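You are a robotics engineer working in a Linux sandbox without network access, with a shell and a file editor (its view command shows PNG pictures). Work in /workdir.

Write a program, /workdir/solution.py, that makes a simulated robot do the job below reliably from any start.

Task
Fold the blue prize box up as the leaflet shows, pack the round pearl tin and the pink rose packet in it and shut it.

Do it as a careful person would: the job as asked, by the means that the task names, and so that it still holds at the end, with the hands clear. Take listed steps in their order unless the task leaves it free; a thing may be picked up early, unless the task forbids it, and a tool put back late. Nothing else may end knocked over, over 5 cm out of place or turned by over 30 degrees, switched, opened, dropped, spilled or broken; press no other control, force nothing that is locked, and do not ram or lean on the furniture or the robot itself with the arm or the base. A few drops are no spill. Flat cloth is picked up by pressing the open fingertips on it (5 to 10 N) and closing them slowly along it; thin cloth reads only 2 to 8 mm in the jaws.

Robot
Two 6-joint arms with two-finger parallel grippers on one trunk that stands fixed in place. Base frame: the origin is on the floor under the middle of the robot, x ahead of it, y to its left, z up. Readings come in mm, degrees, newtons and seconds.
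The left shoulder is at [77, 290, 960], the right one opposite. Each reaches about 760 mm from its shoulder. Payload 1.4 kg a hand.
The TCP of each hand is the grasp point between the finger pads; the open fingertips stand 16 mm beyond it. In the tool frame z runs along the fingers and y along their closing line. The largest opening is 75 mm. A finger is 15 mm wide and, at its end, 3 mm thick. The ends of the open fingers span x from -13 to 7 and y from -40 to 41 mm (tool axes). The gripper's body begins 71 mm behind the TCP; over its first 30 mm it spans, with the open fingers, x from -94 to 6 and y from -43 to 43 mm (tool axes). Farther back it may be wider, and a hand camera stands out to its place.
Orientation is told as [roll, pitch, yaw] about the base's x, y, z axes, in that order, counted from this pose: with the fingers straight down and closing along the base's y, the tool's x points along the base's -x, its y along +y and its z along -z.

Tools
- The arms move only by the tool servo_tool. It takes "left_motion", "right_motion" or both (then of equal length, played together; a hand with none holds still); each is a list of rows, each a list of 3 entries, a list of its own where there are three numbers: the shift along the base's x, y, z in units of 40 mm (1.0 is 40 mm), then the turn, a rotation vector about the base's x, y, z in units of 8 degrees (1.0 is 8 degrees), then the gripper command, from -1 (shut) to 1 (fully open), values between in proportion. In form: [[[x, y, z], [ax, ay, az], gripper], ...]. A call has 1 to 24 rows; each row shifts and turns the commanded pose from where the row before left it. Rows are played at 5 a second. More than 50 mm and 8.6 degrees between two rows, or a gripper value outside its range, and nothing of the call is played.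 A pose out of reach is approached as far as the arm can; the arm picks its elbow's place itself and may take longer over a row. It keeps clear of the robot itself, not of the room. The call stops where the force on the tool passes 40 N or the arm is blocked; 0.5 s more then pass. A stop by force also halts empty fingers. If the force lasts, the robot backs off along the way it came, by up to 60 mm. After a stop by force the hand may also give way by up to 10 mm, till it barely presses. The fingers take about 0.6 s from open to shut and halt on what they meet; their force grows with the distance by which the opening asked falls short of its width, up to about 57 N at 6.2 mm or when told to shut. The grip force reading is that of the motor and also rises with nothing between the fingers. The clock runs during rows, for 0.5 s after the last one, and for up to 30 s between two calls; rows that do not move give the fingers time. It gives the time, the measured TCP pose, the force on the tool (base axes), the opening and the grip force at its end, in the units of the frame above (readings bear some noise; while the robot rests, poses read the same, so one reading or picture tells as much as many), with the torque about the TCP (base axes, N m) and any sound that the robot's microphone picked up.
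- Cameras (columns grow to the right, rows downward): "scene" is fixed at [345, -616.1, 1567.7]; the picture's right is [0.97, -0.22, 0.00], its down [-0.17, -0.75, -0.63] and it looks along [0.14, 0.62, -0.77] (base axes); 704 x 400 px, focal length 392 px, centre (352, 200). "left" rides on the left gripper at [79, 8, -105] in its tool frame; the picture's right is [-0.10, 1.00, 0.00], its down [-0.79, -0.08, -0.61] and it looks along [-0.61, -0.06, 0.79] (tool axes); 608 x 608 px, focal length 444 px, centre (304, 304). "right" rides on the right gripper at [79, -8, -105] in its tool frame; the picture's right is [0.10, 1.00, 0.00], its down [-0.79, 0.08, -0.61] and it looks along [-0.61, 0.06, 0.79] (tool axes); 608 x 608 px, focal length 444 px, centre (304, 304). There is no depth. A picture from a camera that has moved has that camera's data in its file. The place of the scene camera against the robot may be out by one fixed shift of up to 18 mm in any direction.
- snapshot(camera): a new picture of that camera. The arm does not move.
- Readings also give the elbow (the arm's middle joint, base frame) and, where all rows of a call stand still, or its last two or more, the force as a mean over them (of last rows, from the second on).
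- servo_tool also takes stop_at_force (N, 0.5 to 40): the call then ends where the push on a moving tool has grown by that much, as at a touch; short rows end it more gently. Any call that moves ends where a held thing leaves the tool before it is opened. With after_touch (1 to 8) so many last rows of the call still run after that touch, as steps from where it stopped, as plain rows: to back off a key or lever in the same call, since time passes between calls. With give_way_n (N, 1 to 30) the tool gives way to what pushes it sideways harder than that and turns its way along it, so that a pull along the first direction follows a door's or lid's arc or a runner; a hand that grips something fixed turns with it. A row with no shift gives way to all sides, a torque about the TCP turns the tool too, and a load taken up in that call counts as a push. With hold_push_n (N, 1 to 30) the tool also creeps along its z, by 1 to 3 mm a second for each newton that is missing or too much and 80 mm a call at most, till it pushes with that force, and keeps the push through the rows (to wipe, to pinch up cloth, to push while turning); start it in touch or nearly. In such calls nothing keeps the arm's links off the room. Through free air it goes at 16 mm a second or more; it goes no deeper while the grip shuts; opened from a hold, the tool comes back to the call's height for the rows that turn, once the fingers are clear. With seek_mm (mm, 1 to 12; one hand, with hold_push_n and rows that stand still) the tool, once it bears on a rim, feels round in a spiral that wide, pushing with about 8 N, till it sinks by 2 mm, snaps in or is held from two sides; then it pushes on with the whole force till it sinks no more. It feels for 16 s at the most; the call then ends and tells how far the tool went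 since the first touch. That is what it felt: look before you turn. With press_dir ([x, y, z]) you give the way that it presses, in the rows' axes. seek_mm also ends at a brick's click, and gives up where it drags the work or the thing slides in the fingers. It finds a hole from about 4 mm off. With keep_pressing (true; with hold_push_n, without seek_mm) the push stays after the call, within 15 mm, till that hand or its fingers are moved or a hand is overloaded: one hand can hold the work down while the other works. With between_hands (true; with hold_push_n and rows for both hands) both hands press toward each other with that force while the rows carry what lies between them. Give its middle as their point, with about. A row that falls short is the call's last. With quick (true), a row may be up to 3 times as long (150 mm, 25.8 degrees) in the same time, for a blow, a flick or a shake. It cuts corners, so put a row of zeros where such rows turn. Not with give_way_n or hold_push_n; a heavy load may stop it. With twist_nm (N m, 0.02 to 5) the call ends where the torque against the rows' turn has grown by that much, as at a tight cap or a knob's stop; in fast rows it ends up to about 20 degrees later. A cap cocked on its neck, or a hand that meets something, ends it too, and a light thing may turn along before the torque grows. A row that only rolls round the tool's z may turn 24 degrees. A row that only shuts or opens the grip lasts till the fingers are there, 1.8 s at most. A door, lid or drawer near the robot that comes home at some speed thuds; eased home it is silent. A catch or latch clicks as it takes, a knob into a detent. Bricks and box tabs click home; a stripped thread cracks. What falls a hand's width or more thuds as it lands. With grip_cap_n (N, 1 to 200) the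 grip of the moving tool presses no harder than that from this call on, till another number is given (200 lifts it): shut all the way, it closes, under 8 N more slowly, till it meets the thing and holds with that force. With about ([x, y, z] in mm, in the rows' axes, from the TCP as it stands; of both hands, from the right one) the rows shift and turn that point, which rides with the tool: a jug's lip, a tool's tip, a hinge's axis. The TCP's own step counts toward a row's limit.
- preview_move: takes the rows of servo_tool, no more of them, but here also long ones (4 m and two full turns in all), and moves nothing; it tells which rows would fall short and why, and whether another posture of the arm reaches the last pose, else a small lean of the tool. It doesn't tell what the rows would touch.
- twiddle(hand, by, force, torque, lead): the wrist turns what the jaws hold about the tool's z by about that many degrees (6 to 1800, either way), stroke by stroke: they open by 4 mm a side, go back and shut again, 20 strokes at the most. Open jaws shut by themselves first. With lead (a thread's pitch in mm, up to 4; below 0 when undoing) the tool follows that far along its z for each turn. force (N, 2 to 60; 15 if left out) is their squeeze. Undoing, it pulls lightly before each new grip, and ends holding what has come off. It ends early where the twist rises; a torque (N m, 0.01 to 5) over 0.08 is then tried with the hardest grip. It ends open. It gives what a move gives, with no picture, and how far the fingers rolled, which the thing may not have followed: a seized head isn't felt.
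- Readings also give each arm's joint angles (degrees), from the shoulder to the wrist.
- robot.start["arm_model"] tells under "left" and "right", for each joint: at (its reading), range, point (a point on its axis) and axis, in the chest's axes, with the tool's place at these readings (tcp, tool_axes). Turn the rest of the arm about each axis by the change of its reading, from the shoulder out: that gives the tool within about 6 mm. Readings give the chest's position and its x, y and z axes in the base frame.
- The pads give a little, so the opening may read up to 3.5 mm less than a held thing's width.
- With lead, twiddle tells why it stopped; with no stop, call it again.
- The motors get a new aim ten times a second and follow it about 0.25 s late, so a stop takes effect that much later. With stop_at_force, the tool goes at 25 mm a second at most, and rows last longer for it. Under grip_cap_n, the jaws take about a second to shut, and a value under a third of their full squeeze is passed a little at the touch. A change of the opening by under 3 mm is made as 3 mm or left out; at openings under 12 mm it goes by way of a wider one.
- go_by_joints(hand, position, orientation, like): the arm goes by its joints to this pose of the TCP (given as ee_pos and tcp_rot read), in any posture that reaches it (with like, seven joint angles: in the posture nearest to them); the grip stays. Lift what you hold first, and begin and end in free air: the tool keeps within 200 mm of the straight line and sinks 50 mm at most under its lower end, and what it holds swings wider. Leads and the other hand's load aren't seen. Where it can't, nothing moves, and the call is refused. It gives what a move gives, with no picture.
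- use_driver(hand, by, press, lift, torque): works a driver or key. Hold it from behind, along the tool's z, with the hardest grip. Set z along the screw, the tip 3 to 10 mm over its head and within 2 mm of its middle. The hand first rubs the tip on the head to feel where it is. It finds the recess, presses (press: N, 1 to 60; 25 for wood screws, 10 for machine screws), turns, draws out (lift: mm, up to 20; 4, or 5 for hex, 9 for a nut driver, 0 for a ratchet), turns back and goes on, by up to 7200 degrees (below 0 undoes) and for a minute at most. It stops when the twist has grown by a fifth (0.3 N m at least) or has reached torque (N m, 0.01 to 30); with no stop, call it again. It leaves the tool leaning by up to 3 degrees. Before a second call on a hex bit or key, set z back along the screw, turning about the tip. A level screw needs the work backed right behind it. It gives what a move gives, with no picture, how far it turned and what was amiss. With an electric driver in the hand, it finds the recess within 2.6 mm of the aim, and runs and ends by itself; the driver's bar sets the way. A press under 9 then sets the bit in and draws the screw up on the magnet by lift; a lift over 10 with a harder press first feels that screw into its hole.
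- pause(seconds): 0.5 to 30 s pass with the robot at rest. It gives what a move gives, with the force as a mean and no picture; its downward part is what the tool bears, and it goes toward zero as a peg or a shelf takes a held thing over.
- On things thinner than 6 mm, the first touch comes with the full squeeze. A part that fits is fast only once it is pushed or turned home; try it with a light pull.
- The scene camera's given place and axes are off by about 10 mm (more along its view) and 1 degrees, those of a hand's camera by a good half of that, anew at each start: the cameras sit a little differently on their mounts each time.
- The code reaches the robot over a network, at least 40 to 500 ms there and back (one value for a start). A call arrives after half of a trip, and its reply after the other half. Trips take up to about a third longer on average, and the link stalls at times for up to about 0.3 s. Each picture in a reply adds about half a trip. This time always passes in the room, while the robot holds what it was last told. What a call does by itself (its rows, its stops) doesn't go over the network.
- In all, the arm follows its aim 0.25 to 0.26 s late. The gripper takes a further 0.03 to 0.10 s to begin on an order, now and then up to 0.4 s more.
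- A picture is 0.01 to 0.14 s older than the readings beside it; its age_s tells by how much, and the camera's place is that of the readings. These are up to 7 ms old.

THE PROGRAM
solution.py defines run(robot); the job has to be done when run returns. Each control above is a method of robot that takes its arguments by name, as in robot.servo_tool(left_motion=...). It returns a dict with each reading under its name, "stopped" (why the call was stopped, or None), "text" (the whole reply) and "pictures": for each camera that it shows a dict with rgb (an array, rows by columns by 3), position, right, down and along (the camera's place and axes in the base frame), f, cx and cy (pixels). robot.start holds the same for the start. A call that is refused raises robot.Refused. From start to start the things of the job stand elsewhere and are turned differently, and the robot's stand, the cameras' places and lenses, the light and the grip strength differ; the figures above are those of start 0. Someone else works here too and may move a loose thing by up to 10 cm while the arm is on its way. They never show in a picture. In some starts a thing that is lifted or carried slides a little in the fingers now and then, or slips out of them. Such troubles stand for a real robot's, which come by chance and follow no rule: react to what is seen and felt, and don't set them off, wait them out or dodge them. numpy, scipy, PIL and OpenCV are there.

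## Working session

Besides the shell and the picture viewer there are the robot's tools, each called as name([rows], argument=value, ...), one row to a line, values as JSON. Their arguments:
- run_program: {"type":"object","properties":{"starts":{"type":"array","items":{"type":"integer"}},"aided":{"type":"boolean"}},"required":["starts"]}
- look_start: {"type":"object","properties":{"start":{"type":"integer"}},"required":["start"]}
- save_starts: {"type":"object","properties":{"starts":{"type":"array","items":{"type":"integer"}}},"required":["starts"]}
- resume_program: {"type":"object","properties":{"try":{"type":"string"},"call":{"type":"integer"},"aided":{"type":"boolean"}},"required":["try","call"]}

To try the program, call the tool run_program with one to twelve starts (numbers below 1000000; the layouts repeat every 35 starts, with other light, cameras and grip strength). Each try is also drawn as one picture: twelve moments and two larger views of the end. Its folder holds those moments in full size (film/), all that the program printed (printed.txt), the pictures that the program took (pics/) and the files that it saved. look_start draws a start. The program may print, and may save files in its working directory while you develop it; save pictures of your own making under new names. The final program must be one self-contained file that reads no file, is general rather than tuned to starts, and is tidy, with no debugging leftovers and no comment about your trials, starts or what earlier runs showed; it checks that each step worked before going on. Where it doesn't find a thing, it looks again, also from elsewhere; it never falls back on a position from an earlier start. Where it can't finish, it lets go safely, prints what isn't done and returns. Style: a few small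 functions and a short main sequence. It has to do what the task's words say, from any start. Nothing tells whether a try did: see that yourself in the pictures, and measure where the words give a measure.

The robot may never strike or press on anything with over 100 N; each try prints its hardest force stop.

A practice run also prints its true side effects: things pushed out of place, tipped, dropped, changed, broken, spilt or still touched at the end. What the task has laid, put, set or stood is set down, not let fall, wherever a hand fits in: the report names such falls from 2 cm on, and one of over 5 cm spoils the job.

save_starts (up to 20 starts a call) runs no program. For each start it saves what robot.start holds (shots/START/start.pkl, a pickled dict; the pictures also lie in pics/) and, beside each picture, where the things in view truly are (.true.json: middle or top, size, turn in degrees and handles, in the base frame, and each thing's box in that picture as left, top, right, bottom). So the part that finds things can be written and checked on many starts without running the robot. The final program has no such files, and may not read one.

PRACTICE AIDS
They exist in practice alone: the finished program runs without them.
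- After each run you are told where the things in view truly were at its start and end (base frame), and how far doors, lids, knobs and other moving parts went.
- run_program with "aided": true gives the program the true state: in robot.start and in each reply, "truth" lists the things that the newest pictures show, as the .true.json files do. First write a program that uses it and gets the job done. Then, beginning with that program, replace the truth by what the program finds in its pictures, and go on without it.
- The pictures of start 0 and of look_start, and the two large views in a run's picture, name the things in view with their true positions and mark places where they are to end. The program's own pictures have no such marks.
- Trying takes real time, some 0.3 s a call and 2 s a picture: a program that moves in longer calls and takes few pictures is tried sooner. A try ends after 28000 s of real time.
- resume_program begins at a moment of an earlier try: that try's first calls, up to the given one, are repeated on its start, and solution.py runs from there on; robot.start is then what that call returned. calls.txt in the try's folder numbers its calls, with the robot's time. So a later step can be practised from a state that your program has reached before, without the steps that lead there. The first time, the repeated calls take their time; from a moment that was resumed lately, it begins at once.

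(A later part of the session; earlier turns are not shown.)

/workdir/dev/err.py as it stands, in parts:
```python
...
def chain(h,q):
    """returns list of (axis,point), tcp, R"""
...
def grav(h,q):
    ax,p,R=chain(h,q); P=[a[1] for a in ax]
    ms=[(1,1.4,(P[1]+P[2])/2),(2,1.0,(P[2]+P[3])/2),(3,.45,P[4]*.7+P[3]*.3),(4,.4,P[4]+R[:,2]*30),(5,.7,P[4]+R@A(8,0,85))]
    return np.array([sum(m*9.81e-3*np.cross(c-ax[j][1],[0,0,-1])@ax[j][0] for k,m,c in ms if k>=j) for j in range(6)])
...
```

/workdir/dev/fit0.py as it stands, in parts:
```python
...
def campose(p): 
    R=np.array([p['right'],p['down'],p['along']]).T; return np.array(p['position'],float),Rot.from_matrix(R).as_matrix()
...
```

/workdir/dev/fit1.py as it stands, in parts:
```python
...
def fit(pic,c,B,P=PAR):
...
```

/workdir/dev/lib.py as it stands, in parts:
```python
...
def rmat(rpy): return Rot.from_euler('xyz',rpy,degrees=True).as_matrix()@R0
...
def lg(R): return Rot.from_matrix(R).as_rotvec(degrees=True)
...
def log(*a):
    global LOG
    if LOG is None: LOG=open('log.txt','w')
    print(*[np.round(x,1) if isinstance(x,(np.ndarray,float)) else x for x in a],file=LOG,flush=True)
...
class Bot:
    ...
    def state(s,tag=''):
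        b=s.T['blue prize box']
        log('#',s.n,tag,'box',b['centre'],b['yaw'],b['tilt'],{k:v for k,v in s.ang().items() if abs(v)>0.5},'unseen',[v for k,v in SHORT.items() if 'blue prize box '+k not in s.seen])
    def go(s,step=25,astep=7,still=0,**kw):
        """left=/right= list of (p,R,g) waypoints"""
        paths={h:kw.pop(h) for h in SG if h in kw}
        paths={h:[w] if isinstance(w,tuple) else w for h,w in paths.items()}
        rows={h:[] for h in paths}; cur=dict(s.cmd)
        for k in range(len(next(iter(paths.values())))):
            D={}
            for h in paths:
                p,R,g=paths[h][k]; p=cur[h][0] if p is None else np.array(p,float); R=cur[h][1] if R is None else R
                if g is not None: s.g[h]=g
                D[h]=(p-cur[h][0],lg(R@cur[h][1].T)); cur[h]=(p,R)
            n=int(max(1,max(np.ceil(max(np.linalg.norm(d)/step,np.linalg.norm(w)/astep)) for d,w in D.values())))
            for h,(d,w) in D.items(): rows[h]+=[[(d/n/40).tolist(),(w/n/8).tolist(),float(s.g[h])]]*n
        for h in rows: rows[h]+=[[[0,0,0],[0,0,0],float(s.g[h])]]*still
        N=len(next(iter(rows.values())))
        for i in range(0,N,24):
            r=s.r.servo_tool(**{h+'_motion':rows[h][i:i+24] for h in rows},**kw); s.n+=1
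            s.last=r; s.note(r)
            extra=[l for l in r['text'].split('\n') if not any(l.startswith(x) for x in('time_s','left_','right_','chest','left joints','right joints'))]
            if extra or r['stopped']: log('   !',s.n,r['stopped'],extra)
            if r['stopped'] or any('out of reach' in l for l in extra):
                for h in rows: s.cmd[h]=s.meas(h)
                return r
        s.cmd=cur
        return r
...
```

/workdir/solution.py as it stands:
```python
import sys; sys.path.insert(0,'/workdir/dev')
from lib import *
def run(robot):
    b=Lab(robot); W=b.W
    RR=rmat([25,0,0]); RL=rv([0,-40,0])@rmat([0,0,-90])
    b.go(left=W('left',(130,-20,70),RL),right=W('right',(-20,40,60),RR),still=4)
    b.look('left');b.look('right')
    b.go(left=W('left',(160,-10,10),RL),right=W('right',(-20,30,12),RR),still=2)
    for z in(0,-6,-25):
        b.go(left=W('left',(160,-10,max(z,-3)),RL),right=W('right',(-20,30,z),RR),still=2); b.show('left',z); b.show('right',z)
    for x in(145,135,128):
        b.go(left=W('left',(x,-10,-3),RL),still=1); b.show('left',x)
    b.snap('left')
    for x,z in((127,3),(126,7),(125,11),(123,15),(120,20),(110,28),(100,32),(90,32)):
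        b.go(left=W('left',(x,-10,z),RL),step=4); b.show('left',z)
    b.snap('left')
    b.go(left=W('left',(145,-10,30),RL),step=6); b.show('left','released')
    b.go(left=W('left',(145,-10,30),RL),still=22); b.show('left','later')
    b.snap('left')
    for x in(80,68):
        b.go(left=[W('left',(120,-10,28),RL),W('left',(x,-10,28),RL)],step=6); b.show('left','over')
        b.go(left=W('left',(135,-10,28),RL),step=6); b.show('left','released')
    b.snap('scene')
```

```bash
cd /workdir; sed -i 's/rv(\[0,-40,0\])/rv([0,-35,0])/; s/RR=rmat(\[25,0,0\])/RR=rmat([25,-5,0])/' solution.py; sed -i "s/if extra or r\['stopped'\]: log('   !',s.n,r\['stopped'\],extra)/if extra or r['stopped']: log('   !',s.n,r['stopped'],[l.replace('out of reach, approached as far as the arm can','OOR') for l in extra])/" dev/lib.py; cat > dev/L <<'EOF'
#!/bin/bash
cd /workdir; cat $(ls -d runs/* | tail -1)/log.txt | sed 's/unseen.*//; s/\.0,/,/g; s/  */ /g' | cut -c1-260
EOF
chmod +x dev/L
```

```text
(no output)
```

run_program(starts=[15], aided=true)

```text
start 15: the program ran to its end; ended at 46 s after 28 calls; force stops 0; side effects: prize box is still touched; picture: runs/008_start15/film.png
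truly, at the start (base frame, mm): blue prize box middle [461.0, -76.0, 751.0], turned -175.0 degrees; round pearl tin middle [360.0, 229.0, 760.0], turned 10.0 degrees; blue prize box inside top [461.0, -78.0, 753.0], turned -175.0 degrees; pink rose packet middle [588.0, -475.0, 760.0], turned -86.0 degrees; blue prize box right back ear middle [355.0, -191.0, 751.0], turned to 0.0 degrees (shut 90.0, open 0.0); blue prize box right front ear middle [337.0, 21.0, 751.0], turned to -0.0 degrees (shut 90.0, open 0.0); blue prize box right lid wing middle [375.0, -294.0, 751.0], turned to 0.0 degrees (shut 90.0, open 0.0); blue prize box right side middle [346.0, -86.0, 751.0], turned to 0.0 degrees (shut 90.0, open 0.0); blue prize box back wall middle [470.0, -181.0, 751.0], turned to -0.0 degrees (shut 90.0, open 0.0); blue prize box lid middle [479.0, -281.0, 751.0], turned to 0.0 degrees (shut 90.0, open 0.0); blue prize box wall top middle [449.0, 57.0, 751.0], turned to -0.0 degrees (shut 90.0, open 0.0); blue prize box inner wall middle [447.0, 84.0, 751.0], turned to 0.0 degrees (shut 90.0, open 0.0); blue prize box front wall middle [452.0, 30.0, 751.0], turned to -0.0 degrees (shut 90.0, open 0.0); blue prize box lid flap middle [488.0, -377.0, 751.0], turned to 0.0 degrees (shut 90.0, open 0.0); blue prize box left back ear middle [585.0, -170.0, 751.0], turned to 0.0 degrees (shut 90.0, open 0.0); blue prize box left lid wing middle [585.0, -275.0, 751.0], turned to 0.0 degrees (shut 90.0, open 0.0)
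truly, at the end (base frame, mm): blue prize box middle [462.0, -75.0, 751.0], turned -175.0 degrees; round pearl tin middle [360.0, 229.0, 760.0], turned 10.0 degrees; blue prize box inside top [462.0, -77.0, 753.0], turned -175.0 degrees; pink rose packet middle [588.0, -475.0, 760.0], turned -86.0 degrees; blue prize box right side middle [346.0, -85.0, 751.0], turned to 0.0 degrees (shut 90.0, open 0.0); blue prize box back wall middle [471.0, -180.0, 751.0], turned to 0.0 degrees (shut 90.0, open 0.0); blue prize box right front ear middle [337.0, 22.0, 752.0], turned to -0.0 degrees (shut 90.0, open 0.0); blue prize box left side middle [577.0, -65.0, 752.0], turned to 0.0 degrees (shut 90.0, open 0.0); blue prize box left back ear middle [586.0, -170.0, 752.0], turned to 0.0 degrees (shut 90.0, open 0.0); blue prize box right back ear middle [356.0, -190.0, 752.0], turned to 0.0 degrees (shut 90.0, open 0.0); blue prize box front wall middle [452.0, 30.0, 752.0], turned to 0.0 degrees (shut 90.0, open 0.0); blue prize box lid middle [480.0, -281.0, 751.0], turned to -0.0 degrees (shut 90.0, open 0.0); blue prize box wall top middle [450.0, 58.0, 752.0], turned to -0.0 degrees (shut 90.0, open 0.0); blue prize box left front ear middle [567.0, 42.0, 752.0], turned to -0.0 degrees (shut 90.0, open 0.0); blue prize box left lid wing middle [585.0, -274.0, 751.0], turned to 0.0 degrees (shut 90.0, open 0.0); blue prize box inner wall middle [448.0, 84.0, 752.0], turned to -0.0 degrees (shut 90.0, open 0.0)
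truly, parts that move: blue prize box right back ear turns from 90 (shut) to 0 (open) degrees: 0 at the start, 0 to 0 on the way, 0 at the end; blue prize box right front ear turns from 90 (shut) to 0 (open) degrees: -0 at the start, -0 to -0 on the way, -0 at the end; blue prize box right lid wing turns from 90 (shut) to 0 (open) degrees: 0 at the start, 0 to 0 on the way, -0 at the end; blue prize box right side turns from 90 (shut) to 0 (open) degrees: 0 at the start, 0 to 0 on the way, 0 at the end; blue prize box back wall turns from 90 (shut) to 0 (open) degrees: -0 at the start, -0 to -0 on the way, 0 at the end; blue prize box lid turns from 90 (shut) to 0 (open) degrees: 0 at the start, 0 to 0 on the way, -0 at the end; blue prize box wall top turns from 90 (shut) to 0 (open) degrees: -0 at the start, -0 to -0 on the way, -0 at the end; blue prize box inner wall turns from 90 (shut) to 0 (open) degrees: 0 at the start, 0 to 0 on the way, -0 at the end
```

```bash
bash /workdir/dev/L
```

```text
off left [ 4.2 19.4 -18.9] 0.1 0.8
off right [ 7.9 -2. -5.1] 0.1 1.0
5 0 l [160.4 -10.4 3. ] m-c [ 0.4 -0.5 3. ] F [ 0. -1. 1.] [461, -76, 751.0] -175.0 0 {}
5 0 r [-20.7 29.9 3.8] m-c [-0.7 -0.1 3.8] F [-1. 1. 1.] [461, -76, 751.0] -175.0 0 {}
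6 -6 l [160.5 -10.5 -1. ] m-c [ 0.4 -0.6 2. ] F [-0. -0. 1.] [461, -76, 751.0] -175.0 0 {}
6 -6 r [-20.7 29.4 -2. ] m-c [-0.6 -0.6 4. ] F [0. 0. 0.] [461, -76, 751.0] -175.0 0 {}
7 -25 l [160.3 -9.7 -1. ] m-c [ 0.2 -0.7 2. ] F [-0. -0. -0.] [461, -75, 751.0] -175.0 0 {}
7 -25 r [-21.5 30. -5.5] m-c [-1.5 -1. 19.5] F [2. 2. 6.] [461, -75, 751.0] -175.0 0 {}
8 145 l [144.9 -10. -0.5] m-c [-0.2 -1.1 2.5] F [ 1. -1. 0.] [461, -75, 751.0] -175.0 0 {}
9 135 l [135.2 -10.5 -0.9] m-c [ 0.2 -1.6 2.1] F [ 1. -3. 0.] [461, -75, 751.0] -175.0 0 {}
10 128 l [128. -11.2 -1.8] m-c [-0. -2.2 1.2] F [ 1. -3. 1.] [461, -75, 751.0] -175.0 0 {}
12 3 l [127.5 -10.2 0.8] m-c [ 0.5 -1.2 -2.2] F [ 3. -8. 1.] [461, -75, 751.0] -175.0 0 {}
13 7 l [127.1 -11.3 2.3] m-c [ 1.1 -2.2 -4.7] F [ 0. 0. -1.] [461, -75, 751.0] -175.0 0 {}
14 11 l [126.5 -11.6 5.4] m-c [ 1.4 -2.5 -5.6] F [ 2. -8. 1.] [461, -75, 751.0] -175.0 0 {}
15 15 l [123.7 -10.5 10.4] m-c [ 0.6 -1.4 -4.6] F [ 1. 0. -2.] [461, -75, 751.0] -175.0 0 {}
16 20 l [119.5 -10.9 15.7] m-c [-0.5 -1.8 -4.3] F [-0. -0. -2.] [461, -75, 751.0] -175.0 0 {}
17 28 l [110.5 -9.6 23.8] m-c [-0.5 -0.4 -4.2] F [-0. 3. -2.] [462, -75, 751.0] -175.0 0 {}
18 32 l [101.4 -10.7 28.3] m-c [ 0.3 -1.5 -3.7] F [ 1. -1. -1.] [462, -75, 751.0] -175.0 0 {}
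19 32 l [92.2 -8.6 33.4] m-c [1.2 0.5 1.4] F [ 1. -2. 0.] [462, -75, 751.0] -175.0 0 {}
21 released l [144.7 -7.9 25.7] m-c [-1.5 1.2 -4.2] F [-0. 2. -1.] [462, -75, 751.0] -175.0 0 {}
22 later l [144.7 -8. 25.8] m-c [-1.5 1.1 -4.1] F [-0. 3. -1.] [462, -75, 751.0] -175.0 0 {}
24 over l [83.2 -9.1 30.9] m-c [ 2.1 -0. 2.9] F [ 0. -1. 0.] [462, -75, 751.0] -175.0 0 {}
25 released l [135.6 -9.3 23.9] m-c [-0.6 -0.2 -4. ] F [ 0. -0. -1.] [462, -75, 751.0] -175.0 0 {}
26 over l [77.4 -4.6 33.3] m-c [8.2 4.3 5.4] F [ 6. -6. 2.] [462, -75, 751.0] -175.0 0 {}
27 released l [136.2 -8.6 22.6] m-c [ 0. 0.6 -5.3] F [-1. -1. 0.] [462, -75, 751.0] -175.0 0 {}
```

```bash
cd /workdir/dev; python3 - <<'EOF'
from lib import *
from fit0 import campose
T=[]
for i,h in ((0,'right'),(0,'left'),(3,'left'),(3,'right'),(33,'left'),(33,'right')):
    s=pickle.load(open(f'../shots/{i}/start.pkl','rb')); pic=s['pictures'][h]; p0,Q0=campose(pic); tp=np.array(s[h+'_ee_pos']);tR=rmat(s[h+'_tcp_rot'])
    print(h,(tR.T@(p0-tp)).round(2),lg(tR.T@Q0).round(2))
    for sg in(-1,1):
        def pr(X):
            W=(tp+np.array(X)@tR.T-p0)@Q0; return W[:,:2]/W[:,2:]*pic['f']+304
        u=pr([[6,sg*38.5,16]])[0].round().astype(int)
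        im=cv2.resize(pic['rgb'][u[1]-30:u[1]+70,u[0]-38:u[0]+38],None,fx=4,fy=4,interpolation=cv2.INTER_CUBIC); im=cv2.convertScaleAbs(im,alpha=1.8)
        P=(pr([[6,sg*43.5,-4],[6,sg*39.5,16],[6,sg*37.5,16],[-3,sg*37.5,16],[-23,sg*37.5,-4]])-u+[38,30])*4
        cv2.polylines(im,[P.astype('i4')],False,(255,0,0),1); T.append(im)
cv2.imwrite('../pics/a.png',np.vstack([np.hstack(T[:6]),np.hstack(T[6:])])[...,::-1])
EOF
```

```text
right [  78.8    -8.19 -104.18] [-30.57 -27.77  81.03]
left [  80.33    7.34 -105.71] [-28.41 -31.42  91.68]
left [  80.02    8.29 -105.12] [-28.4  -31.47  91.84]
right [  78.92   -8.63 -104.56] [-30.56 -27.73  81.21]
left [  80.26    7.5  -105.56] [-28.47 -31.34  91.71]
right [  78.54   -8.67 -104.24] [-30.57 -27.63  81.04]
```

View /workdir/pics/a.png

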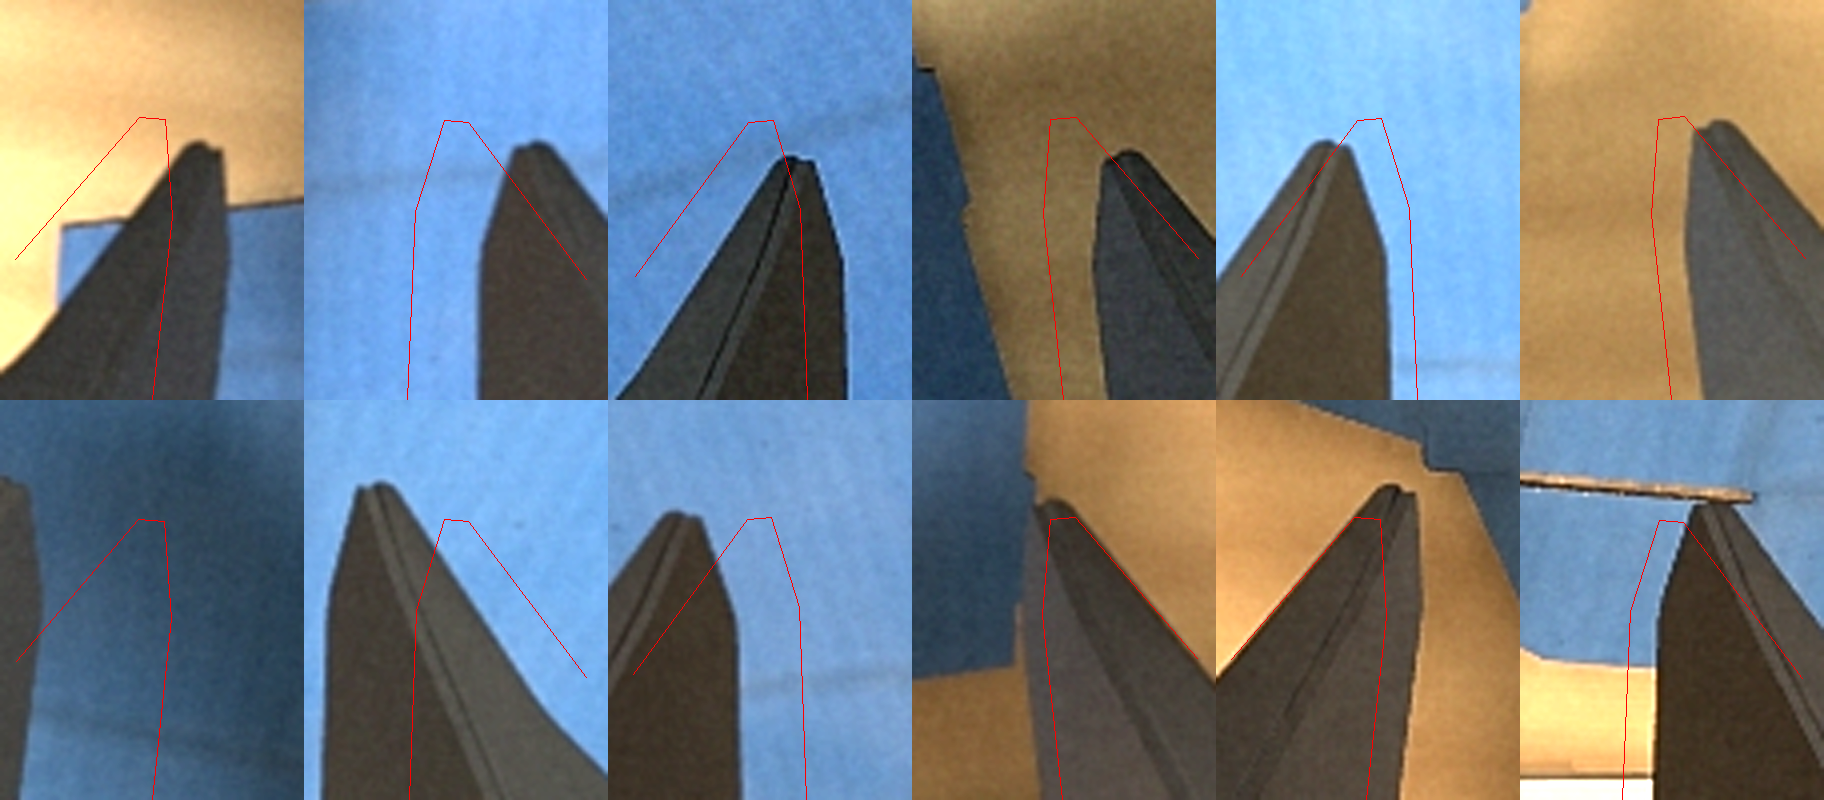

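```bash
cd /workdir/dev; cat > err2.py <<'EOF'
from err import *
rec=pickle.load(open('../runs/004_start33/rec.pkl','rb'))[1:]; c,a=pickle.load(open('poses.pkl','rb'))[33]; c=A(c[0],c[1],750);B=rv([0,0,np.degrees(a)])
for h in SG:
    D=[];prev=A(260,400*SG[h],980)
    for r in rec:
        if r['cam']!=h: continue
        f=fit(r['pic'],c,B)
        tp=np.array(r['read'][h+'_ee_pos']); tR=rmat(r['read'][h+'_tcp_rot']); q=np.delete(r['read'][h+'_joint angles'],2)
        mp,mR=A(prev[0]*.5+150,prev[1],920),rmat([0,-10,-SG[h]*25]); prev=tp
        if f['ok']<.6: continue
        qs=[ik(h,mp+(tp-mp)*t,rv(lg(tR@mR.T)*t)@mR)[0] for t in np.linspace(0,1,30)]; d=np.zeros(6)
        for dq in np.diff(qs,axis=0): d=np.clip(d+dq/.4,-1,1)
        ax,p,R=chain(h,q); p0,Q0=campose(r['pic'])
        F=np.array(r['read'][h+'_wrist_force']);Mo=np.array(r['read'][h+'_moment']); tau=np.array([a@(np.cross(tp-o,F)/1000+Mo) for a,o in ax])
        e=np.r_[c+B@f['p']-p0,lg(B@f['Q']@Q0.T)]
        J=np.array([np.r_[np.cross(a,p0-o)*np.pi/180,a] for a,o in ax]).T
        M=np.kron(np.eye(2),tR); BB=np.kron(np.eye(2),B)
        Jb=np.array([[1,0,0,0,0,0],[0,1,0,0,0,0],np.r_[np.cross([0,0,1],p0-c)*np.pi/180,0,0,1]]).T
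        C=BB@np.linalg.inv(f['H']*20+1e-3*np.eye(6))@BB.T
        D.append((e,J,M,Jb,C,grav(h,q),q,tp+tR@TIP-p0,d,tau))
    for name,ex in (('none',lambda d:0*d[1]),('dir',lambda d:d[1]*d[8]),('tau',lambda d:d[1]*d[9]),('both',lambda d:np.c_[d[1]*d[8],d[1]*d[9]]),('scale',lambda d:d[1]*(d[6]-A(40,30,95,50,90,0))/57),('dir+scale',lambda d:np.c_[d[1]*d[8],d[1]*(d[6]-A(40,30,95,50,90,0))/57])):
        X=[np.c_[d[1],d[1][:,1:]*d[5][1:],d[1][:,3:5]*np.tanh(d[5][3:5]/.1),d[2],d[3],ex(d)] for d in D]
        pri=np.r_[[1.]*6,[.3]*5,[.4]*2,[3]*3,[.6]*3,.5,.5,.1]; pri=np.r_[pri,[.7]*(X[0].shape[1]-len(pri))]
        sj=.1
        Ws=[np.linalg.inv(d[4]+sj**2*d[1]@d[1].T+np.diag([.3]*3+[.03]*3)**2) for d in D]
        x=np.linalg.solve(sum(x.T@w@x for x,w in zip(X,Ws))+np.diag(pri**-2),sum(x.T@w@d[0] for x,w,d in zip(X,Ws,D)))
        R=[d[0]-xx@x for d,xx in zip(D,X)]
        print(h,name,'chi',round(np.mean([r@w@r for r,w in zip(R,Ws)]),1),'tip',np.std([r[:3]+np.cross(np.radians(r[3:]),d[7]) for r,d in zip(R,D)],0).round(2),x[6:13].round(2),x[19:22].round(1),x[22:].round(2))
EOF
python3 err2.py
```

```text
left none chi 5.7 tip [0.59 1.03 0.93] [ 0.    0.23 -0.03  0.23  0.12  0.16  0.07] [ 2.  -0.2 -0.4] [0. 0. 0. 0. 0. 0.]
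left dir chi 4.8 tip [0.57 0.74 0.86] [-0.    0.27 -0.11  0.19  0.08  0.19 -0.  ] [ 1.9 -0.1 -0.4] [-0.11  0.05  0.07  0.05 -0.09 -0.02]
left tau chi 5.5 tip [0.58 1.01 0.91] [ 0.    0.23 -0.04  0.22  0.11  0.16  0.08] [ 2.  -0.2 -0.4] [ 0.15  0.02 -0.03  0.06  0.18  0.18]
left both chi 4.7 tip [0.55 0.67 0.85] [ 0.    0.3  -0.14  0.2   0.09  0.2   0.01] [ 1.8 -0.  -0.4] [-0.11  0.05  0.14  0.04 -0.08 -0.01 -0.02 -0.04  0.1   0.08  0.06  0.22]
left scale chi 5.2 tip [0.56 0.8  0.91] [ 0.02  0.25 -0.09  0.06  0.05  0.18  0.02] [ 1.8  0.1 -0.4] [-0.33 -0.11  0.13  0.09 -0.27 -0.04]
left dir+scale chi 4.7 tip [0.56 0.71 0.86] [ 0.01  0.27 -0.14  0.06  0.05  0.2  -0.05] [ 1.8  0.  -0.4] [-0.09  0.05  0.06  0.06 -0.07  0.05 -0.1  -0.11  0.04  0.   -0.27 -0.08]
right none chi 9.9 tip [0.57 1.6  1.35] [ 0.01  0.15  0.02 -0.12 -0.1   0.23  0.11] [3.  2.1 0.2] [0. 0. 0. 0. 0. 0.]
right dir chi 8.6 tip [0.6  1.1  1.28] [ 0.03  0.11  0.   -0.18 -0.14  0.23  0.01] [2.8 1.9 0.2] [-0.14 -0.1  -0.01  0.   -0.1  -0.01]
right tau chi 9.3 tip [0.6  1.46 1.32] [ 0.01  0.14  0.04 -0.1  -0.13  0.2   0.1 ] [2.8 1.9 0.2] [ 0.49  0.21 -0.19  0.17 -0.27  0.09]
right both chi 8.3 tip [0.63 1.11 1.26] [ 0.02  0.08  0.05 -0.17 -0.14  0.19 -0.02] [2.6 1.8 0.2] [-0.13 -0.08 -0.08 -0.01 -0.12  0.01  0.23  0.18 -0.31  0.2  -0.31  0.23]
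right scale chi 9.2 tip [0.55 1.11 1.36] [ 0.03  0.13  0.11 -0.01 -0.16  0.23  0.17] [2.4 1.6 0.2] [-0.62 -0.17  0.09  0.26  0.29  0.08]
right dir+scale chi 8.4 tip [0.57 1.01 1.25] [ 0.02  0.12  0.12 -0.01 -0.16  0.24  0.07] [2.4 1.5 0.2] [-0.06 -0.11 -0.05 -0.01 -0.11 -0.03 -0.46  0.11  0.2   0.33  0.36  0.08]
```

```bash
mkdir -p /workdir/src; cd /workdir/src; cat > a_base.py <<'EOF'
"""Fold the blue prize box, pack the pearl tin and the rose packet in it and shut it.

Lengths are in mm and angles in degrees. In the box's frame the origin is under the middle of its floor,
x points away from the robot, y towards the front wall and z up.
"""
import cv2
import numpy as np
from scipy.spatial import cKDTree
from scipy.spatial.transform import Rotation

HANDS = {"left": 1, "right": -1}
X, Y, Z = np.eye(3)


class Failed(Exception):
    """A step of the job could not be done."""


# ---------------------------------------------------------------- geometry

def vec(*values):
    return np.array(values, float)


def unit(v):
    return v / np.maximum(np.linalg.norm(v, axis=-1, keepdims=True), 1e-9)


def turn(rotation_vector):
    return Rotation.from_rotvec(np.array(rotation_vector, float), degrees=True).as_matrix()


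def turn_vector(matrix):
    return Rotation.from_matrix(matrix).as_rotvec(degrees=True)


def tool_axes(roll, pitch, yaw):
    return Rotation.from_euler("xyz", [roll, pitch, yaw], degrees=True).as_matrix() @ np.diag([-1.0, 1, -1])


# ---------------------------------------------------------------- arms

TIP = vec(1.5, 0, 16)           # middle of the shut fingers' end, in the tool frame
UPPER_ARM, FOREARM, WRIST, TOOL = vec(0, 0, 264), vec(-60, 0, 245), vec(0, 0, 74), vec(44, 0, 166.5)
JOINT_MIN, JOINT_MAX = vec(-148, -88, 2, -88, 2, -118), vec(173, 118, 175, 88, 178, 118)


def arm_root(hand):
    return vec(60, 300 * HANDS[hand], 960)


def joint_angles(hand, position, axes):
    """The joint angles for a TCP pose, and how much farther the arm could stretch."""
    side = HANDS[hand]
    wrist = position - axes @ TOOL - arm_root(hand)
    out = unit(wrist * (1, 1, 0))
    across = np.cross(Z, out)
    link = unit(axes[:, 2] - (axes[:, 2] @ across) * across)
    end = wrist - WRIST[2] * link - 20 * out
    upper, fore, span = UPPER_ARM[2], np.linalg.norm(FOREARM), np.linalg.norm(end)
    bend = np.arccos(np.clip((span ** 2 - upper ** 2 - fore ** 2) / (2 * upper * fore), -1, 1))
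    shoulder = np.arctan2(end @ out, end[2]) - np.arctan2(fore * np.sin(bend), upper + fore * np.cos(bend))
    elbow = bend + np.arctan2(-FOREARM[0], FOREARM[2])
    pitch = np.arctan2(link @ out, link[2]) % (2 * np.pi) - shoulder - elbow
    neutral = np.cross(across, link)
    roll = np.arctan2(np.cross(axes[:, 0], neutral) @ axes[:, 2], neutral @ axes[:, 0])
    angles = (-side * np.arctan2(out[1], out[0]), shoulder, elbow, pitch,
              np.pi / 2 + side * np.arcsin(axes[:, 2] @ across), side * roll)
    return np.degrees(angles), upper + fore - span


def joint_lines(hand, angles):
    """Direction of, and a point on, each joint's axis."""
    side = HANDS[hand]
    links = (0 * X, 20 * X, UPPER_ARM, FOREARM, WRIST, 0 * X)
    hinges = (-side * Z, Y, Y, Y, -side * X, -side * Z)
    point, frame, directions, points = arm_root(hand), np.eye(3), [], []
    for link, hinge, angle in zip(links, hinges, angles - vec(0, 0, 0, 0, 90, 0)):
        point = point + frame @ link
        directions.append(frame @ hinge)
        points.append(point)
        frame = frame @ turn(hinge * angle)
    return np.array(directions), np.array(points)


def reach_margin(hand, position, axes):
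    angles, stretch = joint_angles(hand, position, axes)
    return min(stretch - 3, np.min(angles - JOINT_MIN), np.min(JOINT_MAX - angles))


# Spread of an arm's faults: joint offsets, sag under weight (3 joints), play in the wrist (2), shift of its root.
ARM_SPREAD = np.r_[[1.0] * 6, [0.15] * 3, [0.3] * 2, [1.0] * 3]


def fault_effects(hand, position, axes):
    """Shift and turn of the TCP (6 rows) for a unit of each of the arm's faults."""
    directions, points = joint_lines(hand, joint_angles(hand, position, axes)[0])
    masses = ((1, 1.4, (points[1] + points[2]) / 2), (2, 1.0, (points[2] + points[3]) / 2),
              (3, 0.45, 0.3 * points[3] + 0.7 * points[4]), (4, 1.1, points[4] + axes @ vec(5, 0, 65)))
    load = np.array([sum(9.81e-3 * mass * np.cross(Z, centre - points[j]) @ directions[j]
                         for last, mass, centre in masses if last >= j) for j in range(6)])
    joints = np.c_[np.radians(np.cross(directions, position - points)), directions].T
    return np.c_[joints, joints[:, 1:4] * load[1:4], joints[:, 3:5] * np.tanh(load[3:5] / 0.1), np.eye(6)[:, :3]]


EOF
cat > b_box.py <<'EOF'
# ---------------------------------------------------------------- the box

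CARD = 2.6                      # thickness
HALF_X, HALF_Y, WALL = 91.5, 81.5, 48.0


def both_halves(*points):
    return list(points) + [(-x, y) for x, y in reversed(points)]


def cutting_pattern():
    """For each panel: its parent, the way it points from its crease, the crease's distance and its outline."""
    panels = {
        "floor": (None, X, 0, both_halves((91.5, -81.5), (91.5, 81.5))),
        "front": ("floor", Y, 81.5, both_halves((91.5, 81.5), (91.5, 130.3))),
        "rim": ("front", Y, 129.5, both_halves((89, 129.5), (88.6, 136.5))),
        "inner": ("rim", Y, 136.5, both_halves((88.6, 136.5), (85.8, 182.4), (68.3, 182.4), (65.6, 185.4),
                                               (35.2, 185.4), (32.7, 182.4))),
        "back": ("floor", -Y, 81.6, both_halves((91.5, -130.4), (91.5, -81.5))),
        "lid": ("back", -Y, 129.7, both_halves((87.8, -283.2), (87.8, -129.7))),
        "flap": ("lid", -Y, 282.7, both_halves((70.4, -322.7), (82.2, -282.7)))}
    halves = {
        "side": ("floor", X, 91.5, [(91.5, -79), (139.4, -79), (139.4, 79), (91.5, 79)]),
        "front ear": ("side", Y, 78.1, [(94.8, 78), (137.5, 78), (137.5, 118.1), (127.5, 138.1), (94.8, 138.1)]),
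        "back ear": ("side", -Y, 78.1, [(94.8, -78), (94.8, -133.7), (127.5, -133.7), (137.5, -113.8), (137.5, -78)]),
        "wing": ("lid", X, 87.0, [(87, -276.4), (126.9, -260.6), (126.9, -179.9), (115.9, -158.7), (102.8, -142.4),
                                  (87, -134.7)])}
    for where, flip in (("far ", 1), ("near ", -1)):
        for name, (parent, way, crease, outline) in halves.items():
            panels[where + name] = (where + parent if parent == "side" else parent, way * (flip, 1, 1), crease,
                                    [(flip * x, y) for x, y in outline][::flip])
    return panels


PANELS = cutting_pattern()
NAMES = list(PANELS)
SLOTS = [[(x, 72.6), (x, 77.3), (x + 36.7, 77.3), (x + 36.7, 72.6)] for x in (32.0, -68.7)]


def carried_by():
    """Which creases (columns) move which panels (rows)."""
    table = np.eye(len(NAMES))
    for k, name in enumerate(NAMES[1:], 1):
        table[k] += table[NAMES.index(PANELS[name][0])]
    return table[:, 1:]


def edge_samples():
    """Points a millimetre apart on the upper and lower edges of all panels: panel, place and direction."""
    rows = []
    for k, outline in [(k, PANELS[name][3]) for k, name in enumerate(NAMES)] + [(0, slot) for slot in SLOTS]:
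        for a, b in zip(np.array(outline), np.roll(outline, -1, axis=0)):
            count = int(np.ceil(np.linalg.norm(b - a)))
            rows += [(k, *(a + (b - a) * (i + 0.5) / count), z, *unit(b - a), 0)
                     for i in range(count) for z in (0.1, CARD - 0.1)]
    rows = np.array(rows)
    return rows[:, 0].astype(int), rows[:, 1:4], rows[:, 4:]


CARRIED_BY = carried_by()
EDGE_PANEL, EDGE_POINT, EDGE_WAY = edge_samples()


def fold(angles):
    """For these crease angles: each panel's turn and shift, and each crease's direction and place."""
    turns, shifts, directions, points = [np.eye(3)], [np.zeros(3)], [], []
    for name, angle in zip(NAMES[1:], angles):
        parent, way, crease, _ = PANELS[name]
        k, axis, point = NAMES.index(parent), np.cross(way, Z), way * crease + Z * CARD / 2
        directions.append(turns[k] @ axis)
        points.append(turns[k] @ point + shifts[k])
        turns.append(turns[k] @ turn(axis * angle))
        shifts.append(points[-1] - turns[-1] @ point)
    return [np.array(part) for part in (turns, shifts, directions, points)]


EOF
cat > c_vision.py <<'EOF'
# ---------------------------------------------------------------- pictures

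class View:
    """A pinhole camera at a known pose."""

    def __init__(self, picture, position, axes):
        self.position, self.axes = position, axes
        self.focal, self.centre = picture["f"], vec(picture["cx"], picture["cy"])
        self.shape = picture["rgb"].shape[:2]

    def local(self, points):
        return (points - self.position) @ self.axes

    def pixels(self, points):
        local = self.local(points)
        return local[..., :2] / np.maximum(local[..., 2:], 1.0) * self.focal + self.centre

    def rays(self, pixels):
        return np.c_[(pixels - self.centre) / self.focal, np.ones(len(pixels))] @ self.axes.T

    def on_level(self, pixels, height):
        rays = self.rays(pixels)
        return self.position + rays * ((height - self.position[2]) / np.minimum(rays[:, 2:], -1e-3))

    def holds(self, pixels, border=0):
        return np.all((pixels > border) & (pixels < vec(*self.shape[::-1]) - border), axis=-1)

    def fill(self, mask, corners, value, margin=0):
        """Draws the part of a flat polygon that is in front of the camera."""
        depth, kept = self.local(corners)[:, 2] - 15, []
        for a, b, da, db in zip(corners, np.roll(corners, -1, axis=0), depth, np.roll(depth, -1)):
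            kept += [a] * int(da > 0) + ([a + (b - a) * da / (da - db)] if da * db < 0 else [])
        if kept:
            points = np.round((self.pixels(np.array(kept)) + margin - 0.5) * 8).astype(np.int32)
            cv2.fillPoly(mask, [points], value, shift=3)


def given_pose(picture):
    axes = np.array([picture["right"], picture["down"], picture["along"]]).T
    return np.array(picture["position"], float), Rotation.from_matrix(axes).as_matrix()


def sample(image, pixels):
    pixels = (np.asarray(pixels) - 0.5).astype(np.float32)
    if pixels.ndim == 2:
        return sample(image, pixels[None] + 0.5)[0] if len(pixels) else np.zeros((0,) + image.shape[2:])
    return cv2.remap(image, pixels, None, cv2.INTER_LINEAR, borderMode=cv2.BORDER_REPLICATE)


def smooth(picture, sigma=0.9):
    return cv2.GaussianBlur(picture["rgb"].astype(np.float32), (0, 0), sigma)


def blueness(rgb):
    """Above 0.1 on the card and below -0.2 on the wooden table, in light or shade."""
    return (rgb[..., 2] - rgb[..., 0]) / (rgb[..., 2] + rgb[..., 0] + 12)


def ridge_points(image, least):
    """Places and uphill directions of the steps in a one-channel image."""
    gx, gy = cv2.Sobel(image, -1, 1, 0) / 8, cv2.Sobel(image, -1, 0, 1) / 8
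    slope = np.hypot(gx, gy)
    found = cv2.Canny((gx * 16).astype(np.int16), (gy * 16).astype(np.int16), 16 * least, 24 * least, L2gradient=True)
    v, u = np.nonzero(np.pad(found[3:-3, 3:-3], 3))
    v, u = v[::len(v) // 30000 + 1], u[::len(v) // 30000 + 1]
    pixels, normals = np.c_[u, v] + 0.5, unit(np.c_[gx[v, u], gy[v, u]])
    before, at, after = sample(slope, pixels - normals), slope[v, u], sample(slope, pixels + normals)
    peak = np.clip(0.5 * (before - after) / np.minimum(before - 2 * at + after, -1e-3), -1, 1)
    return pixels + normals * peak[:, None], normals


def card_outline(picture):
    """Where the card ends and the table begins: pixels and outward directions."""
    rgb = smooth(picture)
    blue = blueness(rgb)
    pixels, normals = ridge_points(rgb[..., 0] - 0.6 * rgb[..., 2], 2)
    wood = sample(blue, pixels + 2.5 * normals) < -0.2
    card = np.max([sample(blue, pixels - k * normals) for k in (3, 6, 9)], axis=0) > 0.1
    return pixels[wood & card][::2], normals[wood & card][::2]


def expected_outline(view, angles, margin=60):
    """The edge samples that form the folded card's outline in a view: indices, pixels and outward directions."""
    turns, shifts = fold(angles)[:2]
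    mask = np.zeros(np.add(view.shape, 2 * margin), np.uint8)
    for k, name in enumerate(NAMES):
        for z in (0, CARD):
            layer = np.zeros_like(mask) if k == 0 else mask
            for outline, value in [(PANELS[name][3], 1)] + [(slot, 0) for slot in SLOTS if k == 0]:
                view.fill(layer, np.c_[outline, [z] * len(outline)] @ turns[k].T + shifts[k], value, margin)
            mask |= layer
    frames = turns[EDGE_PANEL]
    points = np.einsum("nij,nj->ni", frames, EDGE_POINT) + shifts[EDGE_PANEL]
    ways = np.einsum("nij,nj->ni", frames, EDGE_WAY)
    cut, face = np.cross(ways, frames[:, :, 2]), frames[:, :, 2] * np.sign(EDGE_POINT[:, 2:] - 1)
    sight = view.position - points
    grazed = np.sum(sight * cut, axis=1) * np.sum(sight * face, axis=1) < 0
    pixels = view.pixels(points)
    normals = unit(view.pixels(points + ways) - pixels)[:, ::-1] * (1, -1)
    normals *= np.sign(np.sum((view.pixels(points + cut + face) - pixels) * normals, axis=1))[:, None]
    index = np.flatnonzero(grazed & view.holds(pixels, 4 - margin) & (view.local(points)[:, 2] > 20))
    beyond = (pixels[index] + 2.2 * normals[index] + margin).astype(int)
    index = index[mask[beyond[:, 1], beyond[:, 0]] == 0]
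    return index, pixels[index], normals[index]


def find_fingertip(picture, view, side, opening, reach=48):
    """How far a finger's end is from where a view in the tool frame expects it (pixels), and how clear it is."""
    corners = vec((6, 6.6, -4), (6, 2.4, 15), (6, 1.6, 16), (6, 0, 16), (-3, 0, 16), (-23, 0, -4))
    corners = view.pixels((corners + Y * opening / 2) * (1, side, 1))
    shade = np.log(smooth(picture) + 8)
    gx, gy = cv2.Sobel(shade, -1, 1, 0) / 8, cv2.Sobel(shade, -1, 0, 1) / 8
    shifts = np.stack(np.meshgrid(*[np.arange(-reach, reach, 0.5)] * 2), axis=-1)
    scores = []
    for a, b in zip(corners, corners[1:]):
        normal = unit(b - a)[::-1] * (1, -1)
        for point in np.linspace(a, b, int(np.linalg.norm(b - a) / 3) + 4)[1:-1]:
            step = sample(gx, shifts + point) * normal[0] + sample(gy, shifts + point) * normal[1]
            along = sample(gx, shifts + point) * normal[1] - sample(gy, shifts + point) * normal[0]
            excess = np.maximum(np.linalg.norm(step, axis=-1) - np.linalg.norm(along, axis=-1), 0)
            scores.append(np.sqrt(excess))
    score = np.mean(scores, axis=0)
    best = np.unravel_index(np.argmax(score), score.shape)
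    return shifts[best], score[best]


EOF
cat > d_model.py <<'EOF'
# ---------------------------------------------------------------- what is where

class World:
    """A Kalman estimate of the arms' faults, the cameras' mounts, the box's pose and its crease angles."""

    def __init__(self, start):
        spreads = {"left": ARM_SPREAD, "right": ARM_SPREAD, "left camera": [3.5] * 3 + [0.5] * 3,
                   "right camera": [3.5] * 3 + [0.5] * 3, "scene camera": [14] * 3 + [0.9] * 3,
                   "box": [15, 15, 0.3, 0.05, 0.05, 3], "creases": [0.05] * (len(NAMES) - 1), "play": [0.15] * 6}
        ends = np.cumsum([len(spread) for spread in spreads.values()])
        self.part = {name: np.arange(end - len(spread), end) for (name, spread), end in zip(spreads.items(), ends)}
        self.state = np.zeros(ends[-1])
        self.cover = np.diag(np.concatenate(list(spreads.values())) ** 2.0)
        self.mounts = {}
        for hand in HANDS:
            position, axes = given_pose(start["pictures"][hand])
            tool = tool_axes(*start[hand + "_tcp_rot"])
            self.mounts[hand] = tool.T @ (position - start[hand + "_ee_pos"]), tool.T @ axes

    def __getitem__(self, name):
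        return self.state[self.part[name]]

    def reset(self, index, values, spreads):
        """Replaces a part of the estimate by a fresh guess."""
        self.state[index] = values
        self.cover[index, :] = self.cover[:, index] = 0
        self.cover[index, index] = np.square(spreads)

    def box_may_have_moved(self, shift, yaw):
        index = self.part["box"][[0, 1, 5]]
        self.cover[index, index] += np.square([shift, shift, yaw])

    def expect(self, crease, angle, spread):
        self.reset(self.part["creases"][NAMES.index(crease) - 1], angle, spread)

    def angle(self, crease):
        return self["creases"][NAMES.index(crease) - 1]

    def doubt(self, crease):
        return np.sqrt(np.diag(self.cover)[self.part["creases"][NAMES.index(crease) - 1]])

    def box(self):
        pose = self["box"]
        return pose[:3], turn([pose[3], pose[4], 0]) @ turn(Z * pose[5])

    def true_pose(self, hand, position, axes):
        error = fault_effects(hand, position, axes) @ self[hand]
        return position + error[:3], turn(error[3:]) @ axes

    def read_pose(self, hand, position, axes):
        """What the arm reads when its TCP is truly at this pose."""
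        error = fault_effects(hand, position, axes) @ self[hand]
        error = fault_effects(hand, position - error[:3], turn(-error[3:]) @ axes) @ self[hand]
        return position - error[:3], turn(-error[3:]) @ axes

    def camera(self, name, picture):
        """A picture's true view in the base frame, and how the state shifts and turns it (6 rows)."""
        position, axes = given_pose(picture)
        effects, mount = np.zeros((6, len(self.state))), self[name + " camera"]
        if name == "scene":
            effects[:, self.part["scene camera"]] = np.eye(6)
            return View(picture, position + mount[:3], turn(mount[3:]) @ axes), effects
        offset, tilt = self.mounts[name]
        tool = axes @ tilt.T
        tcp = position - tool @ offset
        faults = fault_effects(name, tcp, tool)
        error = faults @ self[name] + faults[:, :6] @ self["play"]
        tool = turn(error[3:]) @ tool
        lever = tool @ (offset + mount[:3])
        faults[:3] += np.radians(np.cross(faults[3:].T, lever)).T
        effects[:, self.part[name]], effects[:, self.part["play"]] = faults, faults[:, :6]
        effects[:, self.part[name + " camera"]] = np.kron(np.eye(2), tool)
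        return View(picture, tcp + error[:3] + lever, tool @ turn(mount[3:]) @ tilt), effects

    def box_view(self, name, picture):
        view, (origin, frame) = self.camera(name, picture)[0], self.box()
        return View(picture, frame.T @ (view.position - origin), frame.T @ view.axes)

    def solve(self, prior, misses, slopes, weights):
        """One Gauss-Newton step from the state so far; gives the covariance that goes with it."""
        weighted = slopes.T * weights
        cover = np.linalg.solve(np.eye(len(prior)) + self.cover @ weighted @ slopes, self.cover)
        self.state = prior - cover @ weighted @ (misses + slopes @ (prior - self.state))
        return (cover + cover.T) / 2

    def see_fingers(self, hand, picture, opening):
        """Finds how a hand's camera sits on its mount from its own open fingers."""
        (offset, tilt), prior = self.mounts[hand], self.state.copy()
        nominal = View(picture, offset, tilt)
        shifts, scores = zip(*[find_fingertip(picture, nominal, side, opening) for side in (1, -1)])
        if min(scores) < 0.3 or np.linalg.norm(shifts[0] - shifts[1]) > 25:
            return False
        ends = np.array([vec(3, side * (opening / 2 + 1), 9) for side in (1, -1)])
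        seen = nominal.pixels(ends) + shifts
        for _ in range(3):
            mount = self[hand + " camera"]
            view = View(picture, offset + mount[:3], turn(mount[3:]) @ tilt)
            slopes = np.zeros((4, len(prior)))
            twice = np.repeat(ends, 2, axis=0)
            pulls = pixel_slopes(view, twice, np.tile(np.eye(2), (2, 1)))
            slopes[:, self.part[hand + " camera"]] = -twist_slopes(pulls, twice - view.position)
            cover = self.solve(prior, (view.pixels(ends) - seen).ravel(), slopes, np.ones(4))
        self.cover = cover
        return True

    def edge_misses(self, name, picture, index, pixels, normals):
        """How far the edge samples lie beyond the pixels matched to them, and how the state changes that."""
        view, effects = self.camera(name, picture)
        (origin, frame), (turns, shifts, directions, hinges) = self.box(), fold(self["creases"])
        panels = EDGE_PANEL[index]
        local = np.einsum("nij,nj->ni", turns[panels], EDGE_POINT[index]) + shifts[panels]
        points = local @ frame.T + origin
        pulls = pixel_slopes(view, points, normals)
        slopes = -twist_slopes(pulls, points - view.position) @ effects
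        slopes[:, self.part["box"]] = twist_slopes(pulls, points - origin)
        swings = np.radians(np.cross(directions, local[:, None] - hinges))
        slopes[:, self.part["creases"]] = np.einsum("nki,ni->nk", swings, pulls @ frame) * CARRIED_BY[panels]
        return np.sum((view.pixels(points) - pixels) * normals, axis=1), slopes

    def see_box(self, name, picture):
        """Fits the estimate to the card's outline in a picture; gives the share of the outline that it explains."""
        pixels, normals = card_outline(picture)
        if len(pixels) < 30:
            return 0.0
        self.reset(self.part["play"], 0, 0.15)
        prior = self.state.copy()
        for scale in (30, 20, 12, 8, 5, 3, 2, 1, 1):
            index, expected, ways = expected_outline(self.box_view(name, picture), self["creases"])
            if len(index) < 30:
                self.state = prior
                return 0.0
            lever = 10 + 3 * scale
            gaps, nearest = cKDTree(np.c_[expected, ways * lever]).query(np.c_[pixels, normals * lever])
            for _ in range(2):
                misses, slopes = self.edge_misses(name, picture, index[nearest], pixels, ways[nearest])
                weights = 1 / (1 + (gaps / (2 * scale + 3)) ** 4) / (scale ** 2 + misses ** 2) / 8
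                cover = self.solve(prior, misses, slopes, weights)
        share = np.mean((gaps < 6) & (np.abs(misses) < 2))
        if share > 0.5:
            self.cover = cover
        else:
            self.state = prior
        return share


def pixel_slopes(view, points, normals):
    """How far the points' pixels move along the normals for a shift of the points."""
    local = view.local(points)
    along = -np.sum(normals * local[:, :2], axis=1) / local[:, 2]
    return np.c_[normals, along] * (view.focal / local[:, 2:]) @ view.axes.T


def twist_slopes(pulls, levers):
    return np.c_[pulls, np.radians(np.cross(levers, pulls))]


EOF
cat > ../dev/core.py <<'EOF'
import glob,pickle
for _f in sorted(glob.glob('/workdir/src/[a-y]_*.py')): exec(compile(open(_f).read(),_f,'exec'))
np.set_printoptions(suppress=True,linewidth=200)
def overlay(w,cam,pic,gain=1.3):
    im=cv2.convertScaleAbs(pic['rgb'],alpha=gain); v=w.box_view(cam,pic)
    T,S=fold(w['creases'])[:2]; P=np.einsum('nij,nj->ni',T[EDGE_PANEL],EDGE_POINT)+S[EDGE_PANEL]; u=v.pixels(P[1::6]); u=u[v.holds(u)].astype(int); im[u[:,1],u[:,0]]=(255,255,0)
    for p in card_outline(pic)[0].astype(int): im[p[1],p[0]]=(0,255,0)
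    u=expected_outline(v,w['creases'])[1]; u=u[v.holds(u)].astype(int); im[u[:,1],u[:,0]]=(255,0,0)
    return im if cam=='scene' else im[::-1,::-1].copy()
EOF
cd ../dev; cat > t1.py <<'EOF'
from core import *
import time
S=[]
for i in range(35):
    s=pickle.load(open(f'../shots/{i}/start.pkl','rb')); w=World(s)
    for h in HANDS:
        v=View(s['pictures'][h],*w.mounts[h]); r=[find_fingertip(s['pictures'][h],v,sd,s[h+'_opening']) for sd in(1,-1)]
        ok=w.see_fingers(h,s['pictures'][h],s[h+'_opening'])
        S.append(np.r_[i,HANDS[h],ok,r[0][0],r[1][0],r[0][1],r[1][1],w[h+' camera'],w.mounts[h][0]])
S=np.array(S); print(np.sort(S[:,7:9].ravel()).round(2)[::5])
for sg in (1,-1):
    G=S[(S[:,2]==1)&(S[:,1]==sg)]; print(len(G),G.mean(0)[3:].round(1),G.std(0)[3:].round(1))
s=pickle.load(open('../shots/33/start.pkl','rb')); w=World(s); w.state[w.part['box']]=(360,10,750,0,0,2)
for h in HANDS: print(w.see_fingers(h,s['pictures'][h],75),w[h+' camera'].round(1))
for r in pickle.load(open('../runs/004_start33/rec.pkl','rb'))[::3]:
    t=time.time(); sh=w.see_box(r['cam'],r['pic']); print(r['cam'],round(sh,2),w['box'].round(1),w['play'].round(2),round(time.time()-t,2))
for k in w.part: print(k,w[k].round(2))
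EOF
python3 t1.py
```

```text
[0.33 0.38 0.4  0.41 0.45 0.47 0.49 0.51 0.52 0.53 0.54 0.56 0.57 0.58 0.58 0.59 0.61 0.61 0.63 0.66 0.67 0.68 0.7  0.73 0.74 0.75 0.77 0.8 ]
34 [   3.7    0.9    0.     2.1    0.5    0.7   -0.5   -0.5    1.7   -0.1    0.     0.1   79.1    8.  -105.4] [15.2 12.6 11.2 10.8  0.1  0.1  5.3  3.3  4.4  0.2  0.2  0.5  0.8  0.7  0.4]
35 [  -0.1   -1.6   -0.8   -2.1    0.7    0.5   -0.4    0.2   -0.2    0.    -0.    -0.1   79.4   -7.8 -104. ] [13.8 11.6 13.8 12.   0.1  0.1  4.9  3.4  5.7  0.2  0.1  0.4  0.9  0.6  0.6]
True [-4.8  2.5  4.8 -0.1 -0.1 -0.1]
True [-1.9 -2.1 -1.   0.2 -0.1 -0.2]
scene 0.96 [351.6  16.1 750.    0.    0.    0.1] [0. 0. 0. 0. 0. 0.] 0.1
left 0.93 [350.3  10.8 750.    0.    0.    0.2] [ 0.    0.    0.   -0.   -0.   -0.01] 0.11
left 0.85 [350.3  12.3 750.   -0.    0.    0.1] [ 0.03  0.07  0.03 -0.01 -0.01  0.02] 0.11
left 0.93 [349.2  11.8 750.   -0.    0.    0.2] [-0.06 -0.01  0.02  0.03  0.06 -0.06] 0.11
left 0.93 [348.3  11.9 750.   -0.    0.    0.2] [-0.08  0.05 -0.03  0.01  0.07 -0.13] 0.1
left 0.97 [348.6  11.7 750.   -0.    0.    0.2] [-0.1   0.03  0.13  0.07  0.05 -0.08] 0.11
left 0.95 [348.5  11.8 750.   -0.    0.    0.2] [-0.   -0.13  0.    0.02 -0.13 -0.05] 0.11
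left 0.97 [347.7  12.  750.   -0.    0.    0.2] [-0.14  0.15  0.08 -0.03  0.02  0.01] 0.1
right 0.75 [347.8  12.7 750.   -0.    0.    0.3] [-0.01 -0.    0.01  0.02 -0.   -0.01] 0.11
right 0.96 [347.6  12.4 750.   -0.    0.    0.2] [-0.11 -0.    0.02  0.03  0.02  0.08] 0.1
right 0.98 [347.   11.9 750.    0.    0.    0.1] [ 0.01 -0.09 -0.02  0.08  0.   -0.06] 0.1
right 0.97 [347.2  11.6 750.    0.    0.    0.2] [-0.02  0.03  0.02  0.02  0.05 -0.05] 0.1
right 0.98 [347.   11.6 750.   -0.    0.    0.1] [-0.04 -0.07  0.06  0.08  0.07 -0.02] 0.11
right 0.97 [347.5  11.9 750.    0.    0.    0.2] [-0.02  0.11  0.05 -0.04  0.07 -0.08] 0.1
right 0.95 [347.8  11.9 750.    0.    0.1   0.3] [-0.05  0.23  0.05 -0.06  0.05 -0.06] 0.1
left [-0.02  0.13  0.08  0.28 -0.48 -0.56 -0.    0.09 -0.01  0.16  0.14 -0.04 -0.19 -0.39]
right [-1.06 -0.1  -0.12  1.63 -0.73 -1.26  0.04  0.07 -0.01  0.23  0.13  0.09  0.23 -0.06]
left camera [-3.92  2.1   4.98 -0.33 -0.4  -0.05]
right camera [-1.63 -0.49 -1.2   0.88 -0.17  0.1 ]
scene camera [  2.33 -10.41 -15.15   0.24  -0.13   0.59]
box [347.8   11.89 750.05   0.     0.05   0.29]
creases [-0.   -0.   -0.   -0.01 -0.01 -0.01 -0.   -0.    0.01  0.    0.01  0.01  0.    0.01]
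play [-0.05  0.23  0.05 -0.06  0.05 -0.06]
```

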